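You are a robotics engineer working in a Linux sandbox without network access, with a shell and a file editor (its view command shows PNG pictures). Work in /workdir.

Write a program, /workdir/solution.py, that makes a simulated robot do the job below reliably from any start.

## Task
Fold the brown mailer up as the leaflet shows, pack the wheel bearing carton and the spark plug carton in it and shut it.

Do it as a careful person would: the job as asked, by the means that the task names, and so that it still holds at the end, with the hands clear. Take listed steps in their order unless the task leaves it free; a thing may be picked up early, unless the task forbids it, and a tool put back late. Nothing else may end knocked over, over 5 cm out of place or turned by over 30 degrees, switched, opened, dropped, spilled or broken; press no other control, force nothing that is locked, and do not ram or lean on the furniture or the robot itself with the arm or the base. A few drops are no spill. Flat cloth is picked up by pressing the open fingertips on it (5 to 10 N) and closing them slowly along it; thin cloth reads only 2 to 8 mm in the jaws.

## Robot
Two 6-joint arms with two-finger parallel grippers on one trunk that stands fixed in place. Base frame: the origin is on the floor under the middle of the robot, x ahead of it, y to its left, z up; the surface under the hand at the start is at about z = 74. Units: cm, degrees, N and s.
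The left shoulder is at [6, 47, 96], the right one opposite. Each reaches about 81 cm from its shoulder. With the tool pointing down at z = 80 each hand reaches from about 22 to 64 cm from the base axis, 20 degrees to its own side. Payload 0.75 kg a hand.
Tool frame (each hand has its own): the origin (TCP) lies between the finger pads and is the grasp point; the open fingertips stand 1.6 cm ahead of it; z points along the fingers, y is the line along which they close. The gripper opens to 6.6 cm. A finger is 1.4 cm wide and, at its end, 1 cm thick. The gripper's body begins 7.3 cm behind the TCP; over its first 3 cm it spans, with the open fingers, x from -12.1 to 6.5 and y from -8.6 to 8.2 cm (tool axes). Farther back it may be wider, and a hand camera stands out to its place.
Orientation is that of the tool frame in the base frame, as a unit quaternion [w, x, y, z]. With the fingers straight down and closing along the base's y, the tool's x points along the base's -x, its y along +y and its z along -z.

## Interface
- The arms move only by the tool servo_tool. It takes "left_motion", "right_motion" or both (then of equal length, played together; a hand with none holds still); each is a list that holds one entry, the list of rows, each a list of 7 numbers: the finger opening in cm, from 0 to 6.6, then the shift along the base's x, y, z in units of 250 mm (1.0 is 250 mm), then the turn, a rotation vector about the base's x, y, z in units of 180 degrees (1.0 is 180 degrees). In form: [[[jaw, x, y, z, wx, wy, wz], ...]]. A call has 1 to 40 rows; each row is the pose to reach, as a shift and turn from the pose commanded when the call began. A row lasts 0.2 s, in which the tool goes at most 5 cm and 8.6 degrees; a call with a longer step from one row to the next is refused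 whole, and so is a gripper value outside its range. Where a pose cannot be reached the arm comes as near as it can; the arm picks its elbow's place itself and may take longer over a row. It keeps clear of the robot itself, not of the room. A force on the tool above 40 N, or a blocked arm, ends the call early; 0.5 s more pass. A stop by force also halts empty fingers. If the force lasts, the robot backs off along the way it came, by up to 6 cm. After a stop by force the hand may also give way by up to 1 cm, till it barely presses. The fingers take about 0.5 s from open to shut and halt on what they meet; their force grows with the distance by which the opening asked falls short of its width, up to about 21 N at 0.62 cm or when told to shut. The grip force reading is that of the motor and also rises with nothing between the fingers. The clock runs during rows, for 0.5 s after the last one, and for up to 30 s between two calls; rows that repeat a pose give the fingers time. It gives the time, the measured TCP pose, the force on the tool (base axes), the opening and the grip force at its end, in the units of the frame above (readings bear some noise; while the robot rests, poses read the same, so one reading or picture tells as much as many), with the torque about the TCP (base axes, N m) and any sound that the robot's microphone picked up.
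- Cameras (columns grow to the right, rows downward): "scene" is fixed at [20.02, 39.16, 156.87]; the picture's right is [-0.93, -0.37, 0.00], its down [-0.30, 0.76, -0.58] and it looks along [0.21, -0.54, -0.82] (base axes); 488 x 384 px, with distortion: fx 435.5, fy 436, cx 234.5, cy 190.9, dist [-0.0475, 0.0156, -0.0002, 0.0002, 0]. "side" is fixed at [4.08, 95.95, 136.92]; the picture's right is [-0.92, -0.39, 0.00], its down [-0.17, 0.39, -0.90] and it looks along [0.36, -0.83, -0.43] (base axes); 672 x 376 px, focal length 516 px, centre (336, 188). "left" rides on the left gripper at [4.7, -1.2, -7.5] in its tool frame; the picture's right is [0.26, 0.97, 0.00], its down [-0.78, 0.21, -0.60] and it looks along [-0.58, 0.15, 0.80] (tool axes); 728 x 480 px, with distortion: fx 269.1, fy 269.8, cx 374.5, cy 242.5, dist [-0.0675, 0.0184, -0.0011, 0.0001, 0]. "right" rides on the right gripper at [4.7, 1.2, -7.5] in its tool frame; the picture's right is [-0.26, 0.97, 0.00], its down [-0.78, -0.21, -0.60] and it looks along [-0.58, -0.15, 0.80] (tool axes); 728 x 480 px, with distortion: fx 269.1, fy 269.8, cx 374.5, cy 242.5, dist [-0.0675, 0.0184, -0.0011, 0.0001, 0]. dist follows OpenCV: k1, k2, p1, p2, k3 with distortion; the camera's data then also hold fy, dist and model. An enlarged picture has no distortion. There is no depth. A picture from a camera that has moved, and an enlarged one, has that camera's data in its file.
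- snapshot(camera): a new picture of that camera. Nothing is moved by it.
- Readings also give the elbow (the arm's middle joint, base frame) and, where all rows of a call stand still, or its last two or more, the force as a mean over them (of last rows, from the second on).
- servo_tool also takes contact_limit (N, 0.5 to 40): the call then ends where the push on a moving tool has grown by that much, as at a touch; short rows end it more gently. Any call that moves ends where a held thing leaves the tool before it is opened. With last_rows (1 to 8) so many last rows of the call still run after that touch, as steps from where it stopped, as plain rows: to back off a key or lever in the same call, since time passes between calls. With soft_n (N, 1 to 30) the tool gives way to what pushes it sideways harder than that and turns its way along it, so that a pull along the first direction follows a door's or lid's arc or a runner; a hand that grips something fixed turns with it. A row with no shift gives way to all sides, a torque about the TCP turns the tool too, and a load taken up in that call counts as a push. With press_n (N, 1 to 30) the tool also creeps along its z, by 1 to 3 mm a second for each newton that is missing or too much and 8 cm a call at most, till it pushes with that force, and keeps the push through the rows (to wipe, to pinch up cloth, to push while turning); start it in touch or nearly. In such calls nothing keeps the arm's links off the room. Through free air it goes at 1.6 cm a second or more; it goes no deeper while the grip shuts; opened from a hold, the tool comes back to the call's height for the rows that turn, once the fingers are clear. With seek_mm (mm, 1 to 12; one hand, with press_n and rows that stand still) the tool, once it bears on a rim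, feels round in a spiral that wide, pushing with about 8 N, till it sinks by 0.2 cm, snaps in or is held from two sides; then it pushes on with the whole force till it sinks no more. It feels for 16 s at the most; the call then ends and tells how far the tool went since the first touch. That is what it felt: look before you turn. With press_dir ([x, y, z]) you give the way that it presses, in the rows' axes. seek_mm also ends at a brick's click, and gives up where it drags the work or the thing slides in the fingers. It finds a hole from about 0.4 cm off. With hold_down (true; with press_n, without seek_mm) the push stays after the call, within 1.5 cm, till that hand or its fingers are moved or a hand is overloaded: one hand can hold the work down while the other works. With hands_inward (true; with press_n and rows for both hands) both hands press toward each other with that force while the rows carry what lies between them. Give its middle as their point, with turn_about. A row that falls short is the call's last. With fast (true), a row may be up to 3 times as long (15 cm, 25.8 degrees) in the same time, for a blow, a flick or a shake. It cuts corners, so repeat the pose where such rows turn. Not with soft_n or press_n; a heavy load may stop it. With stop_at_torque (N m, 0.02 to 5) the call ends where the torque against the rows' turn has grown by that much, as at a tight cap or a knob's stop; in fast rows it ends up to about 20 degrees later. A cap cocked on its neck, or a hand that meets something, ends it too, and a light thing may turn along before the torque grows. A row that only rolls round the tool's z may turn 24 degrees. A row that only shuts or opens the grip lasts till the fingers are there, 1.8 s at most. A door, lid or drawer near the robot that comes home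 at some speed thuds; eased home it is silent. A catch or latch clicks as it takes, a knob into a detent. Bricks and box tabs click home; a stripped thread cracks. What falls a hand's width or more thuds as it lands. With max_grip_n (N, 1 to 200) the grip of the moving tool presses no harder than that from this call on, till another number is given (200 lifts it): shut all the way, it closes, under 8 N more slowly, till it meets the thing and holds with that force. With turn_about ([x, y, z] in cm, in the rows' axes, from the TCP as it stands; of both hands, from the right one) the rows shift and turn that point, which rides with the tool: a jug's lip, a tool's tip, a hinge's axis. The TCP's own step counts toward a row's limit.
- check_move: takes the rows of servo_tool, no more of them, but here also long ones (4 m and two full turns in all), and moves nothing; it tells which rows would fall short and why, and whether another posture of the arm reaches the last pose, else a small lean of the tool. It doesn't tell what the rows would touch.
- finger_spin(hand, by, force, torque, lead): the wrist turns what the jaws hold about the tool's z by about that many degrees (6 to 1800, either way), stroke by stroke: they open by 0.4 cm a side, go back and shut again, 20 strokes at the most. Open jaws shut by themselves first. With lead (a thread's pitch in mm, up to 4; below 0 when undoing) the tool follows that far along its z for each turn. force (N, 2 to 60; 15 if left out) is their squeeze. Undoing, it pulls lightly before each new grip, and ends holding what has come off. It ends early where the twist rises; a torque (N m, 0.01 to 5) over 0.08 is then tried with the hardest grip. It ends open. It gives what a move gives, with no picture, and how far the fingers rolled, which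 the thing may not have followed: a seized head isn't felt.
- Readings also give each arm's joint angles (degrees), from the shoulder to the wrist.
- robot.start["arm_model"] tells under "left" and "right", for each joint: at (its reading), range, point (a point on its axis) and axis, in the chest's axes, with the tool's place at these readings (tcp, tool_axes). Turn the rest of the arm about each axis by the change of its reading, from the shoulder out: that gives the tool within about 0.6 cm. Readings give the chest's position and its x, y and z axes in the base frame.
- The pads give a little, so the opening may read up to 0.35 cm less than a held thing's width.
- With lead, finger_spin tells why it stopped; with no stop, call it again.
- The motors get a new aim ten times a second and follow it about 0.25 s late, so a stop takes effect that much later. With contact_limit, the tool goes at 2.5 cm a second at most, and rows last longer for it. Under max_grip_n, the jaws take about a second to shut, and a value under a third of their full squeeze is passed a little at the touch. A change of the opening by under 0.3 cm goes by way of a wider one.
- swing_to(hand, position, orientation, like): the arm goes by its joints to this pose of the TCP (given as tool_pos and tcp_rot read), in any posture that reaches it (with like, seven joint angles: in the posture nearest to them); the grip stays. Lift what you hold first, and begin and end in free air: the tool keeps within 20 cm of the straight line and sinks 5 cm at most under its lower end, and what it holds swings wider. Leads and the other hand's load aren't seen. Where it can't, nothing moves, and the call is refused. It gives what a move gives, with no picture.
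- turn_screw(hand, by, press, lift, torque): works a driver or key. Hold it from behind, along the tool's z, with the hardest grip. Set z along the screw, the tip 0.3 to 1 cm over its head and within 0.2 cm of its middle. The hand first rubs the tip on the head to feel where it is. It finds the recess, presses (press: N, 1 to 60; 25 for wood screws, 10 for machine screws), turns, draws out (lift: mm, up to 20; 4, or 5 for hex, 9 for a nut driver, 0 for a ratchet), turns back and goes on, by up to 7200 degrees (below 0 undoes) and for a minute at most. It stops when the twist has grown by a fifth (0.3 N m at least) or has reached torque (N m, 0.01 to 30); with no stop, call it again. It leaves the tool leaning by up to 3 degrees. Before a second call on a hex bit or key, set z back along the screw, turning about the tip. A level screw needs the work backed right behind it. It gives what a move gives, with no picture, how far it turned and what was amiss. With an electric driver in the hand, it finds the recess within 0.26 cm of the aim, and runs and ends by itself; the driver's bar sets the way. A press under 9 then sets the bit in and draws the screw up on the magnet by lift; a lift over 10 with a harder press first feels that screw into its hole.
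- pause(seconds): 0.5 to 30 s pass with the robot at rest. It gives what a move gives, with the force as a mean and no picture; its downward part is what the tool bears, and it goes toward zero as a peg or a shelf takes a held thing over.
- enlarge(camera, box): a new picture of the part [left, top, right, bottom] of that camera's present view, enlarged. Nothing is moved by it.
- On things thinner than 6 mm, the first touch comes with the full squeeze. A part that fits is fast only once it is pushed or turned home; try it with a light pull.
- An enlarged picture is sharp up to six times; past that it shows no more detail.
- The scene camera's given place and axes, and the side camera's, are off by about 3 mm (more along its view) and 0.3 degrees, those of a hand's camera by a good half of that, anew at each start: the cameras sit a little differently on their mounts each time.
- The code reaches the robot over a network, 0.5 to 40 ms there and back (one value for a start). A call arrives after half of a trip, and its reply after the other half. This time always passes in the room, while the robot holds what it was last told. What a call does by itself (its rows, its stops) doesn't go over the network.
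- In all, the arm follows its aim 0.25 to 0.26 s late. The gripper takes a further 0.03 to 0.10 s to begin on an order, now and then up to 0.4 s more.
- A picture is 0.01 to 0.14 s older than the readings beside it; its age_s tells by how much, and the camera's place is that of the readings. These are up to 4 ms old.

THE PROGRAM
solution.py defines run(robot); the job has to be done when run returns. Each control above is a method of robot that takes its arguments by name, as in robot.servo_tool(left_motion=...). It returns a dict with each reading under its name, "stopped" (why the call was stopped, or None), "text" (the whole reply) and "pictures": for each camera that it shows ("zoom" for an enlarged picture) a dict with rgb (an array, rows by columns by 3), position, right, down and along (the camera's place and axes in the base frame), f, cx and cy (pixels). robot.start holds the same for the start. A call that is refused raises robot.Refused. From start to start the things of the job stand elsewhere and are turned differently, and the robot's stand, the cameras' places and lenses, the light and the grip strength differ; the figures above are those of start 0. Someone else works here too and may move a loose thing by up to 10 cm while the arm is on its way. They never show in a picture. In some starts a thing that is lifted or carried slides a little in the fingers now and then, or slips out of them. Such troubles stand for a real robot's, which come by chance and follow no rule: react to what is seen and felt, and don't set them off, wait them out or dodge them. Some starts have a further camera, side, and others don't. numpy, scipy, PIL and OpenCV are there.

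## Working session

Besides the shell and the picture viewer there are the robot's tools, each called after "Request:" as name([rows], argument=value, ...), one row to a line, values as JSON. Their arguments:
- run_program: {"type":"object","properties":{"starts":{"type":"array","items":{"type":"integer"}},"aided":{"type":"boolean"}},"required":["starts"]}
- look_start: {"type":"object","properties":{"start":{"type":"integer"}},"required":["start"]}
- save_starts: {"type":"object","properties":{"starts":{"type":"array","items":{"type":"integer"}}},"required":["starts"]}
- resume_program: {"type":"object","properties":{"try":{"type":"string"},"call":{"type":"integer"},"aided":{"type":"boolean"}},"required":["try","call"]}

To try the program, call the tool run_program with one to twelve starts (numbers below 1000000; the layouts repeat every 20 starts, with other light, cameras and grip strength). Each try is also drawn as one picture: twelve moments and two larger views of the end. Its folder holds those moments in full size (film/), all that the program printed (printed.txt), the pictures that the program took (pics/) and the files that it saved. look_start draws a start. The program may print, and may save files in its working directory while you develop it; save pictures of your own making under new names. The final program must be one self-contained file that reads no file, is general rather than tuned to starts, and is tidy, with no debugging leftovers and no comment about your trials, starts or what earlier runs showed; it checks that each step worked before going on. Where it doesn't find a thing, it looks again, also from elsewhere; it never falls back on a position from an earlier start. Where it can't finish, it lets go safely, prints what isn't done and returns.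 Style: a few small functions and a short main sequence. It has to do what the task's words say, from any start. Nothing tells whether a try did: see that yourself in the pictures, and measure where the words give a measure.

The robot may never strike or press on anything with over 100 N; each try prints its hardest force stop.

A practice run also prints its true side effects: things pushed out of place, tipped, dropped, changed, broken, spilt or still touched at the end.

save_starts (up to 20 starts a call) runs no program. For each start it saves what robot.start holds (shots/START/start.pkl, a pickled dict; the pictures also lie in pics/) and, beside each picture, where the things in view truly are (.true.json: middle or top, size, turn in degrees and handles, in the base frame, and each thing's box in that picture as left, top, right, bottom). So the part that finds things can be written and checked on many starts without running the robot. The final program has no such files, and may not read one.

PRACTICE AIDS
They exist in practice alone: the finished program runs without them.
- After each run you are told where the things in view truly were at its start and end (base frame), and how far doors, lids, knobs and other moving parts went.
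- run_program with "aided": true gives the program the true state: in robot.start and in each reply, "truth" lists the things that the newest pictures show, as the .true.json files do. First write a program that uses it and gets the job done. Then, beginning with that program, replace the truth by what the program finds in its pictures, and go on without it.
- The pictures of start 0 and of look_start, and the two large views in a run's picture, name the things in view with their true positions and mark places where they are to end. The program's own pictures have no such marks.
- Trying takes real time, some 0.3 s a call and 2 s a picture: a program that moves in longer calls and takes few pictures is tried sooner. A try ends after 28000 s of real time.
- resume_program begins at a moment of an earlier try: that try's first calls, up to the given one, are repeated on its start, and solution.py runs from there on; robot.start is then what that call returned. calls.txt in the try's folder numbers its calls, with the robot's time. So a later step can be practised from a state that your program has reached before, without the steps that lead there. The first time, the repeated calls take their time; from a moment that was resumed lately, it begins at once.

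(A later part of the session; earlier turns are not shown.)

```bash
cd /workdir && cat dev/vis.py dev/col.py dry.py p.sh mk.sh mont.py
```

```text
TABLE=74.0; THICK=0.16
def mirror(half): return half+[(-u,v) for u,v in half[::-1]]
PANELS={'base':(None,(0,0),(1,0),mirror([(8.58,-4.6),(8.58,4.6)])),
 'front':('base',(0,-4.6),(-1,0),mirror([(0.01,-9.4),(0.6,-9.6),(0.95,-10.0),(1.08,-10.45),(8.34,-10.45),(8.34,-4.6)])),
 'back':('base',(0,4.6),(1,0),mirror([(8.34,4.6),(8.34,10.5)])),
 'lid':('back',(0,10.5),(1,0),mirror([(7.77,10.5),(7.77,19.45)])),
 'tuck':('lid',(0,19.45),(1,0),mirror([(7.36,19.45),(7.36,22.6),(7.18,23.5),(6.7,24.2),(6.0,24.65),(5.2,24.8)]))}
for s,k in ((1,'R'),(-1,'L')):
    for n,par,u,poly in (('outer','base',8.58,[(8.58,-4.65),(14.47,-4.65),(14.47,4.65),(8.58,4.65)]),
        ('top','outer'+k,14.47,[(14.47,-4.38),(14.96,-4.36),(14.96,4.36),(14.47,4.38)]),
        ('inner','top'+k,14.96,[(14.96,-4.36),(20.62,-4.08),(20.62,4.08),(14.96,4.36)]),
        ('fear','front',8.34,[(8.34,-10.3),(10.0,-10.22),(12.47,-8.75),(12.47,-5.2),(12.05,-4.8),(8.34,-4.8)]),
        ('bear','back',8.34,[(8.34,4.8),(12.05,4.8),(12.47,5.2),(12.47,8.75),(10.0,10.22),(8.34,10.3)]),
        ('wing','lid',7.77,[(7.77,10.7),(8.6,10.85),(9.5,11.2),(10.3,11.7),(11.2,12.4),(12.0,13.3),(12.82,14.45),(12.82,17.15),(7.77,18.95)])):
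        PANELS[n+k]=(par,(s*u,0),(0,-s),[(s*a,b) for a,b in poly][::s])
def hom(R,p):
    T=np.eye(4); T[:3,:3]=R; T[:3,3]=p; return T
def app(T,P): return A(P,float)@T[:3,:3].T+T[:3,3]
def place(st):
    T={}
    for n,(par,at,ax,_) in PANELS.items():
        if par is None: T[n]=hom(rz(st['yaw']),[st['x'],st['y'],TABLE+THICK/2]); continue
        R=rv(A([*ax,0.])*st.get(n,0)); o=A([*at,0.]); T[n]=T[par]@hom(R,o-R@o)
    return T
def cam_pose(c): return hom(np.c_[c['right'],c['down'],c['along']],c['position'])
def project(c,P,T=None):
    T=cam_pose(c) if T is None else T
    d=(P-T[:3,3])@T[:3,:3]; z=np.maximum(d[...,2],1e-3); x=d[...,0]/z; y=d[...,1]/z
    k1,k2,p1,p2,_=c.get('dist',[0]*5); r=np.minimum(x*x+y*y,4); g=1+k1*r+k2*r*r
    return np.stack([(x*g+2*p1*x*y+p2*(r+2*x*x))*c['f']+c['cx'],(y*g+p1*(r+2*y*y)+2*p2*x*y)*c.get('fy',c['f'])+c['cy']],-1)
def outline(n,step=0.5):
    poly=A(PANELS[n][3],float); P=[];D=[]
    for a,b in zip(poly,np.roll(poly,-1,0)):
        L=np.linalg.norm(b-a); k=max(1,int(round(L/step)))
        for t in (np.arange(k)+.5)/k: P.append([*(a+t*(b-a)),0]); D.append([*((b-a)/L),0])
    return A(P),A(D)
EDGES={n:outline(n) for n in PANELS}
def cardness(rgb):
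    f=cv2.GaussianBlur(rgb.astype('f'),(0,0),0.7); return (f[...,0]-0.6*f[...,1]-0.4*f[...,2])/(f.sum(-1)+40)
def sample(im,xy): 
    s=xy.shape[:-1]; xy=xy.reshape(s[0],-1,2).astype('f')
    return cv2.remap(im,xy[...,0],xy[...,1],1,borderMode=cv2.BORDER_CONSTANT,borderValue=(np.nan,)*3).reshape(s+im.shape[2:])
def draw(c,st,T=None,sc=2):
    im=cv2.resize(c['rgb'][...,::-1],None,fx=sc,fy=sc,interpolation=cv2.INTER_CUBIC)
    for n,M in place(st).items():
        for p in project(c,app(M,EDGES[n][0]),T): 
            if np.abs(p).max()<1e4: cv2.circle(im,tuple(((p+.5)*sc).astype(int)),1,(0,0,255),-1)
    return im
from scipy.optimize import least_squares
FINGER=A([(sx*x,y,z) for sx in(-1,1) for x,y,z in((.5,0,1.6),(.5,.13,1.6),(2.1,.45,-3.6),(2.1,2.55,-3.6),(2.9,.6,-5.3),(2.9,2.8,-5.3),(2.3,.6,-7.0),(2.3,2.8,-7.0))])
def mount(h):
    s=SIDE[h]; x=unit([.256*s,.9667,0]); z=unit([-.5765,.153*s,.8025]); return hom(frame(z,np.cross(z,x)),[4.7,-1.25*s,-7.56])
def finger_mask(c,h,jaw):
    m=np.zeros(c['rgb'].shape[:2],np.uint8)
    for s in(-1,1):
        P=(FINGER+[0,jaw/2,0])*[1,s,1]; P=P[P[:,2]>-6]
        P=np.concatenate([a+(P-a)*t for a in P for t in(0,.33,.66)])
        cv2.fillConvexPoly(m,cv2.convexHull(project(c,P,mount(h)).astype(np.int32)),1)
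    return cv2.dilate(m,np.ones((9,9),np.uint8))>0
def silhouette(c,T,st):
    """model edge points on the outer contour: panel, local point, pixel, outward normal"""
    H,W=c['rgb'].shape[:2]; m=np.zeros((2*H,2*W),np.uint8); M=place(st); out=[]
    for n in PANELS:
        poly=A(PANELS[n][3],float); Q=np.concatenate([poly+(np.roll(poly,-1,0)-poly)*t for t in np.arange(6)/6],1).reshape(-1,2)
        P=app(M[n],np.c_[Q,Q[:,0]*0]); P=P[(P-T[:3,3])@T[:3,2]>1]
        if len(P)>2: cv2.fillPoly(m,[np.round((project(c,P,T)+.25)*2*8).astype(np.int32)],1,shift=3)
    m=m.astype('f')
    for n in PANELS:
        P,D=EDGES[n]; best=None
        for side in(-1,1):
            L=P+[0,0,side*THICK/2]; a=project(c,app(M[n],L),T)
            if best is None:
                d=project(c,app(M[n],L+D*.05),T)-a; d/=np.linalg.norm(d,axis=1)[:,None]+1e-9; N=np.c_[d[:,1],-d[:,0]]
                o=project(c,app(M[n],L+np.c_[D[:,1],-D[:,0],D[:,2]]*.05),T)-a; N*=np.sign((o*N).sum(1))[:,None]
                best=(L,a)
            else:
                k=((a-best[1])*N).sum(1)[:,None]>0; L=np.where(k,L,best[0]); a=np.where(k,a,best[1])
        e=sample(m,np.nan_to_num((a[:,None]+N[:,None]*A([2,4,6])[:,None]+.25)*2)).max(1)
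        ok=(e==0)&((app(M[n],L)-T[:3,3])@T[:3,2]>3)
        out+=[(n,L[ok],a[ok],N[ok])]
    return out
def match(v,T,st,reach):
    res=[]; t=np.arange(-reach-3,reach+3.1,1.0)
    for n,L,a,N in silhouette(v['pic'],T,st):
        if not len(L): continue
        pr=sample(v['card'],a[:,None]+N[:,None]*t[:,None])
        g=(pr[:,1:-5]+pr[:,2:-4]-pr[:,4:-2]-pr[:,5:-1])/2
        g=np.nan_to_num(g); i=np.argmax(g*(1-.4*(t[3:-3]/reach)**2),1); k=np.arange(len(i)); j=np.clip(i,1,g.shape[1]-2)
        den=g[k,j-1]-2*g[k,j]+g[k,j+1]; off=t[3:-3][j]+np.clip((g[k,j-1]-g[k,j+1])/2/np.minimum(den,-1e-6),-1,1)
        ok=(g[k,i]>.025)&(i==j)&np.isfinite(pr[:,len(t)//2])
        if ok.any(): res.append((n,L[ok],(a+N*off[:,None])[ok],N[ok]))
    return res
def view(pic,h=None,jaw=0):
    card=cardness(pic['rgb'])
    if h: card[finger_mask(pic,h,jaw)]=np.nan
    return dict(pic=pic,card=card,h=h)
def fit(views,model,x,sigma,reaches=(30,20,12,6,3)):
    x=A(x,float); x0=x.copy()
    for reach in reaches:
        st,Ts=model(x); ms=[match(v,T,st,reach) for v,T in zip(views,Ts)]
        def resid(x):
            st,Ts=model(x); M=place(st); r=[np.zeros(0)]
            for v,T,m in zip(views,Ts,ms):
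                if m: r.append(((project(v['pic'],np.concatenate([app(M[n],L) for n,L,_,_ in m]),T)-np.concatenate([k[2] for k in m]))*np.concatenate([k[3] for k in m])).sum(1))
            return np.concatenate(r)
        r=resid(x); J=np.stack([(resid(x+d*sigma*1e-3)-r)*1e3 for d in np.eye(len(x))],1); dx=np.zeros(len(x))
        for it in range(12):
            sc=max(reach/6,.6)*max(1,3-it*.4); w=.15/(1+((r+J@dx)/sc)**2)/max(1,sc)**2
            Hs=J.T*w@J+np.eye(len(x)); dx=-np.linalg.solve(Hs,J.T@(w*r)+(x-x0)/sigma)
        x=x+dx*sigma
    r=resid(x)
    return x,dict(n=len(r),inl=int((abs(r)<1).sum()),rms=np.sqrt(np.mean(np.minimum(r*r,1))) if len(r) else 9,sd=np.sqrt(np.diag(np.linalg.inv(Hs)))*sigma)
def true_state(tr):
    m=tr['brown mailer']; yaw=np.radians(m['yaw']); 
    names={'front wall':'front','back wall':'back','lid':'lid','tuck flap':'tuck'}
    for s,k in(('left','L'),('right','R')): names.update({f'{s} {a}':b+k for a,b in(('outer wall','outer'),('wall top','top'),('inner wall','inner'),('front ear','fear'),('back ear','bear'),('lid wing','wing'))})
    st=dict(x=m['centre'][0],y=m['centre'][1],yaw=m['yaw']); piv=[]
    for n,t in tr.items():
        k=names.get(n[13:])
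        if k: st[k]=t['now']; piv.append((k,t['pivot']))
    mid={'front':(0,-4.6),'back':(0,4.6),'lid':(0,10.5),'tuck':(0,19.46)}
    for s,k in((1,'R'),(-1,'L')): mid.update({'outer'+k:(8.58*s,0),'top'+k:(14.47*s,0),'inner'+k:(14.96*s,0),'fear'+k:(8.34*s,-7.59),'bear'+k:(8.34*s,7.6),'wing'+k:(7.77*s,14.88)})
    def f(x):
        M=place({**st,'x':x[0],'y':x[1],'yaw':x[2]}); return np.r_[x[0]-st['x'],x[1]-st['y'],(x[2]-st['yaw'])*.1,np.ravel([app(M[k],[*mid[k],0])[:2]-p[:2] for k,p in piv])]
    x=least_squares(f,[st['x'],st['y'],st['yaw']],loss='cauchy',f_scale=.1).x
    st.update(x=x[0],y=x[1],yaw=x[2]); return st
def hand_boxes(jaw):
    B=[((-2.3,2.3),(-8.0,8.0),(-11.3,-8.8)),((2.3,6.5),(-2.6,2.6),(-11.5,-8.7)),((-12.1,-7),(-2.3,2.3),(-15,-10.8)),((-7,2.3),(-3,3),(-15,-12)),((-4,4),(-4,4),(-25,-15))]
    for s in(-1,1):
        for z0,z1,x,y in((-1.5,0,.7,1.0),(-3.2,-1.5,1.3,1.5),(-5,-3.2,2,2.2),(-8.8,-5,2.8,2.8)): B.append(((-x,x),tuple(sorted((s*jaw/2,s*(jaw/2+y)))),(z0,z1)))
    return A(B)
GRID=np.stack(np.meshgrid(*[np.linspace(0,1,4)]*3),-1).reshape(-1,3)
def hand_points(p,R,jaw,body=False):
    B=hand_boxes(jaw)
    if body: B=B[[0,1,2,3,4,8,12]]
    return (B[:,None,:,0]+GRID*(B[:,None,:,1]-B[:,None,:,0])).reshape(-1,3)@R.T+p
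def hand_dist(P,p,R,jaw,which=slice(None)):
    B=hand_boxes(jaw)[which]; Q=(P-p)@R; d=np.maximum(B[None,:,:,0]-Q[:,None],Q[:,None]-B[None,:,:,1])
    return (np.linalg.norm(np.maximum(d,0),axis=2)+np.minimum(d.max(2),0)).min()
LOG={}
def check(b,rows):
    n=max(map(len,rows.values())); o={}
    def low(k,v): o[k]=min(o.get(k,99),v)
    for i in range(n):
        P={h:rows[h][i] if h in rows else (*a.goal,a.jaw) for h,a in b.arm.items()}
        low('hands',min(hand_dist(hand_points(*P['left']),*P['right']),hand_dist(hand_points(*P['right']),*P['left'])))
        for h in rows:
            Q=hand_points(*P[h],True); low(h[0]+'table',Q[:,2].min()-TABLE); low(h[0]+'plat',np.maximum(Q[:,0]-18,Q[:,2]-83.5).min())
            Q=hand_points(*P[h]); low(h[0]+'shirt',np.maximum(23-Q[:,1],Q[:,2]-80).min())
            q,D=ik(h,P[h][0]-TIP*P[h][1][:,2],P[h][1])
            low(h[0]+'D',(60.2-D)*2+1); low(h[0]+'J6lo',q[4]/12); low(h[0]+'J6hi',(126-q[4])/3); low(h[0]+'J7',(175-abs(q[5]))/4); low(h[0]+'J5',(175-abs(q[3]))/10); low(h[0]+'J2',(70-q[1])/2)
            if getattr(b,'ghost',None):
                M=place(b.ghost)
                for k in PANELS:
                    low(h[0]+k,1+hand_dist(app(M[k],np.r_[EDGES[k][0],FILL[k]]),*P[h],[0,1,2,3,4])-.5)
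    bad={k:round(float(v),1) for k,v in o.items() if v<1}
    if bad: print('   !!',bad)
def fill(k):
    poly=A(PANELS[k][3],'f'); G=np.stack(np.meshgrid(np.arange(-21,21,1.),np.arange(-11,25,1.)),-1).reshape(-1,2)
    return A([(*g,0) for g in G if cv2.pointPolygonTest(poly,tuple(map(float,g)),False)>0]).reshape(-1,3)
FILL={k:fill(k) for k in PANELS}
import sys,pickle,json,glob
exec(open('solution.py').read())
class Fake:
    dry=True
    class Refused(Exception): pass
    def __init__(s,n):
        s.start=pickle.load(open(f'shots/{n}/start.pkl','rb')); tr={}
        for f in glob.glob(f'shots/{n}/pics/*.true.json'):
            t=json.load(open(f)); tr.update({k['name']:k for k in (t if isinstance(t,list) else t['things'])})
        s.start['truth']=list(tr.values())
    def snapshot(s,camera): return s.start
    def enlarge(s,camera,box): return {'pictures':{'zoom':s.start['pictures']['scene']}}
    def pause(s,seconds): s.start['t']+=seconds; return s.start
def pad(): pass
DRY=True
run(Fake(int(sys.argv[1])))
#!/bin/bash
# p.sh [run] : printed text of last (or given) run
d=$(ls -d /workdir/runs/${1:-[0-9]}* | sort -V | tail -1); echo $d; grep -v '^ *$' $d/printed.txt | cut -c1-${2:-200}
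#!/bin/bash
cd /workdir; (for f in "$@"; do cat dev/$f.py; done) > solution.py; python3 -m py_compile solution.py
import sys,glob,cv2,numpy as np,os
# mont.py [run] pattern cols width [start end]
a=sys.argv[1:]
run=sorted(glob.glob('/workdir/runs/*'),key=lambda s:int(os.path.basename(s).split('_')[0]))[-1] if a[0]=='-' else glob.glob(f'/workdir/runs/{a[0]}*')[0]
fs=sorted(f for p in a[1].split(',') for f in glob.glob(f'{run}/{p}.png')+glob.glob(f'{run}/{p}.jpg')); fs=[f for f in fs if '/000_' not in f]
cols=int(a[2]);W=int(a[3])
if len(a)>4: fs=eval('fs['+a[4]+']')
ims=[]
for f in fs:
    im=cv2.imread(f); s=min(W/im.shape[1],W*.79/im.shape[0]); im=cv2.resize(im,None,fx=s,fy=s,interpolation=cv2.INTER_AREA if s<1 else cv2.INTER_CUBIC)
    cv2.putText(im,os.path.basename(f)[:-4],(4,16),0,.5,(0,255,255),1); ims.append(im)
H=max(i.shape[0] for i in ims)
out=np.zeros((H*((len(ims)+cols-1)//cols),W*cols,3),np.uint8)
for k,i in enumerate(ims): out[k//cols*H:k//cols*H+i.shape[0],k%cols*W:k%cols*W+i.shape[1]]=i[:,:W]
cv2.imwrite('/workdir/pics/m.png',out); print(run,len(fs),out.shape)
```

Request:
run_program(starts=[18], aided=true)

```text
start 18: the program ran to its end; ended at 98 s after 48 calls; force stops 0; side effects: none; picture: runs/027_start18/film.png
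truly, at the start (base frame, cm): brown mailer middle [33.3, -0.6, 74.1], turned -94.0 degrees; wheel bearing carton middle [47.2, -22.3, 74.8], turned 144.0 degrees; brown mailer inside top [33.7, -0.6, 74.2], turned -94.0 degrees; spark plug carton middle [37.2, -27.0, 75.0], turned 60.0 degrees; brown mailer back wall middle [40.8, -1.1, 74.1], turned to -0.0 degrees (shut 90.0, open 0.0); brown mailer left outer wall middle [34.0, 10.9, 74.1], turned to -0.0 degrees (shut 90.0, open 0.0); brown mailer left back ear middle [41.3, 9.2, 74.1], turned to 0.0 degrees (shut 90.0, open 0.0); brown mailer right inner wall middle [32.1, -18.4, 74.1], turned to -0.0 degrees (shut 90.0, open 0.0); brown mailer front wall middle [25.8, -0.1, 74.1], turned to 0.0 degrees (shut 90.0, open 0.0); brown mailer left wall top middle [34.2, 14.1, 74.1], turned to -0.0 degrees (shut 90.0, open 0.0); brown mailer left front ear middle [26.6, 10.2, 74.1], turned to -0.0 degrees (shut 90.0, open 0.0); brown mailer right wall top middle [32.3, -15.3, 74.1], turned to -0.0 degrees (shut 90.0, open 0.0); brown mailer right lid wing middle [47.6, -11.5, 74.1], turned to 0.0 degrees (shut 90.0, open 0.0); brown mailer left inner wall middle [34.4, 17.2, 74.1], turned to -0.0 degrees (shut 90.0, open 0.0); brown mailer lid middle [48.2, -1.6, 74.1], turned to -0.0 degrees (shut 90.0, open 0.0); brown mailer right back ear middle [39.9, -11.4, 74.1], turned to 0.0 degrees (shut 90.0, open 0.0)
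truly, at the end (base frame, cm): brown mailer middle [33.7, -0.8, 74.1], turned -93.0 degrees; wheel bearing carton middle [47.2, -22.3, 74.8], turned 144.0 degrees; brown mailer inside top [34.1, -0.8, 74.2], turned -93.0 degrees; spark plug carton middle [37.2, -27.0, 75.0], turned 60.0 degrees; brown mailer right lid wing middle [38.4, -10.8, 84.5], turned to 17.5 degrees (shut 90.0, open 0.0); brown mailer right back ear middle [38.2, -11.3, 76.8], turned to -1.2 degrees (shut 90.0, open 0.0); brown mailer right inner wall middle [32.9, -18.6, 74.2], turned to 0.0 degrees (shut 90.0, open 0.0); brown mailer right wall top middle [33.0, -15.5, 74.1], turned to 0.0 degrees (shut 90.0, open 0.0); brown mailer left inner wall middle [34.6, 17.1, 74.1], turned to -0.0 degrees (shut 90.0, open 0.0); brown mailer right outer wall middle [33.2, -12.3, 74.1], turned to 0.5 degrees (shut 90.0, open 0.0); brown mailer left wall top middle [34.5, 13.9, 74.1], turned to -0.0 degrees (shut 90.0, open 0.0); brown mailer right front ear middle [25.9, -10.7, 74.2], turned to 1.1 degrees (shut 90.0, open 0.0); brown mailer lid middle [39.6, -1.0, 84.4], turned to 1.4 degrees (shut 90.0, open 0.0); brown mailer left outer wall middle [34.3, 10.8, 74.1], turned to 0.0 degrees (shut 90.0, open 0.0); brown mailer left front ear middle [26.9, 9.9, 74.2], turned to 0.4 degrees (shut 90.0, open 0.0); brown mailer tuck flap middle [40.3, -1.1, 91.5], turned to 0.0 degrees (shut 90.0, open 0.0)
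truly, parts that move: brown mailer back wall turns from 90 (shut) to 0 (open) degrees: -0 at the start, -0 to 141.1 on the way, 93.4 at the end; brown mailer left outer wall turns from 90 (shut) to 0 (open) degrees: -0 at the start, -0 to 0.5 on the way, 0 at the end; brown mailer left back ear turns from 90 (shut) to 0 (open) degrees: 0 at the start, 0 to 0.6 on the way, 0.6 at the end; brown mailer right inner wall turns from 90 (shut) to 0 (open) degrees: -0 at the start, -0 to -0 on the way, 0 at the end; brown mailer front wall turns from 90 (shut) to 0 (open) degrees: 0 at the start, 0 to 2.4 on the way, 1.1 at the end; brown mailer left wall top turns from 90 (shut) to 0 (open) degrees: -0 at the start, -0 to -0 on the way, -0 at the end; brown mailer left front ear turns from 90 (shut) to 0 (open) degrees: -0 at the start, -0 to 0.4 on the way, 0.4 at the end; brown mailer right wall top turns from 90 (shut) to 0 (open) degrees: -0 at the start, -0 to -0 on the way, 0 at the end
 'back': 93.4, 'bearL': 0.6, 'front': 1.1, 'wingR': 17.5, 'lid': 1.4, 'bearR': -1.2, 'fearR': 1.1}
```

View /workdir/start0/pics/000_scene.png

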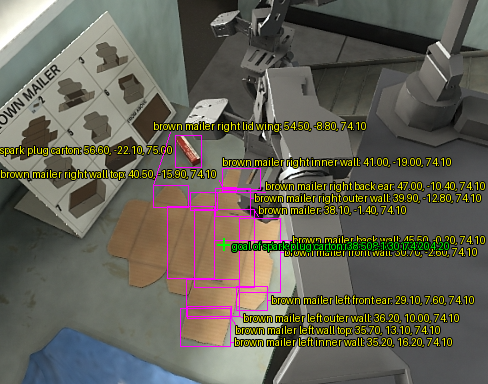

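```bash
cd /workdir && ./p.sh && python3 mont.py 027_start18 'pics/*' 3 520
```

```text
/workdir/runs/027_start18
 t8    {'x': 33.4, 'y': -0.6, 'yaw': -94.1}
down t14 |r [ 48.6 -12.1  74.2] e[0.16 0.1  0.17] d[-0.1 -0.1 -0.1] F[-2. -2.  4.] j6.6
in g2.4 t15 |r [ 48.6 -11.9  73.9] e[ 0.1  -0.68 -0.04] d[-0.2 -0.9 -1.1] F[-20. -19.   8.] j5.1
hooked t20    {'x': 33.6, 'y': -0.8, 'yaw': -93.9, 'wingR': 0.8}
let go t21    {'x': 33.6, 'y': -0.8, 'yaw': -93.9, 'wingR': 0.8}
 t21    {'x': 33.6, 'y': -0.8, 'yaw': -93.9, 'wingR': 0.8}
down t27 |r [ 48.7 -12.4  74. ] e[ 0.05 -0.06  0.02] d[-0.1 -0.2 -0.5] F[2. 0. 6.] j6.6
in g2.6 t28 |r [ 48.8 -12.   74. ] e[ 0.13 -0.7  -0.01] d[-0.1 -0.8 -0.9] F[-20. -19.   7.] j5.1
hooked t33    {'x': 33.7, 'y': -1.0, 'yaw': -93.3, 'bearL': 0.6, 'wingR': 79.2}
let go t34    {'x': 33.7, 'y': -1.0, 'yaw': -93.3, 'bearL': 0.6, 'wingR': 37.4}
 t45    {'x': 33.7, 'y': -1.1, 'yaw': -92.9, 'bearL': 0.6, 'wingR': 37.3}
pinch t56 |l [31.3 -2.3 74.5] e[ 0.1  -0.39  0.54] d[-0.2  0.2 -0.6] F[-2.  7.  9.] j0.0 |r [ 48.5 -11.5  75.7] e[-0.03 -0.11 -0.11] d[-0.1 -0.1 -0.2] F[-12.  -5.   5.] j0.2
30 g1.8 t57 |l [31.3 -2.3 74.5] e[ 0.1  -0.42  0.58] d[-0.4  0.5 -1.3] F[-3.  6. 12.] j0.0 |r [ 46.3 -11.4  80.7] e[ 0.1  -0.17 -0.25] d[ 0.1 -0.2 -0.1] F[13.  5. -9.] j0.3
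 t57    {'x': 33.7, 'y': -1.4, 'yaw': -92.9, 'back': 21.0, 'bearL': 0.6, 'front': 2.4, 'wingR': 46.8, 'lid': 6.8}
60 g4.1 t59 |l [31.3 -2.3 74.5] e[ 0.11 -0.44  0.6 ] d[-0.3  0.4 -1. ] F[-3.  6. 10.] j0.0 |r [ 42.4 -11.7  83.7] e[ 0.31 -0.26 -0.25] d[ 0.3 -0.2 -0.1] F[11.  4. -9.] j0.3
 t59    {'x': 33.7, 'y': -1.4, 'yaw': -92.9, 'back': 49.4, 'bearL': 0.6, 'front': 2.3, 'wingR': 36.3, 'lid': 7.6}
100 g3.2 t61 |l [31.4 -2.3 74.5] e[ 0.21 -0.41  0.57] d[-0.3  0.5 -1.2] F[-1.  5. 10.] j0.0 |r [ 35.7 -11.7  84.4] e[ 0.38 -0.29 -0.15] d[ 0.4 -0.3 -0.1] F[ 10.   2. -10.] j0.3
 t61    {'x': 33.9, 'y': -1.3, 'yaw': -91.9, 'back': 93.3, 'bearL': 0.6, 'front': 1.4, 'wingR': 19.9, 'lid': 5.3}
    {'x': 33.9, 'y': -1.3, 'yaw': -91.9, 'back': 93.3, 'bearL': 0.6, 'front': 1.4, 'wingR': 19.9, 'lid': 5.3}
   !! {'lJ6lo': 0.8}
   !! {'rplat': 0.9}
143 g33.4 t68 |l [29.8 23.3 83.9] e[-0.08  0.18 -0.11] d[-0.   0.1 -0. ] F[ 7. -8. -6.] j0.0 |r [ 29.4 -10.9  80.9] e[0.05 0.2  0.17] d[-0.   0.1 -0.2] F[5. 2. 6.] j0.1
 t68    {'x': 33.5, 'y': -0.6, 'yaw': -93.0, 'back': 137.8, 'bearL': 0.6, 'front': 1.2, 'wingR': -4.2, 'lid': 6.0}
back g32.5 t96 |l [29.7 23.4 84. ] e[-0.2   0.28  0.02] d[0.  0.1 0. ] F[ 3. -3. -3.] j0.0 |r [ 36.2 -11.5  84.3] e[-0.03 -0.08 -0.41] d[ 0.1  0.  -0.3] F[-8. -6.  4.] j0.1
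 t96    {'x': 33.8, 'y': -0.8, 'yaw': -92.3, 'back': 93.4, 'bearL': 0.6, 'front': 1.1, 'wingR': 17.2, 'lid': 2.7, 'bearR': -1.2, 'outerR': 1.3, 'fearR': 1.1}
free t98    {'x': 33.7, 'y': -0.8, 'yaw': -92.8, 'back': 93.4, 'bearL': 0.6, 'front': 1.1, 'wingR': 17.5, 'lid': 1.4, 'bearR': -1.2, 'fearR': 1.1}
/workdir/runs/027_start18 9 (1230, 1560, 3)
```

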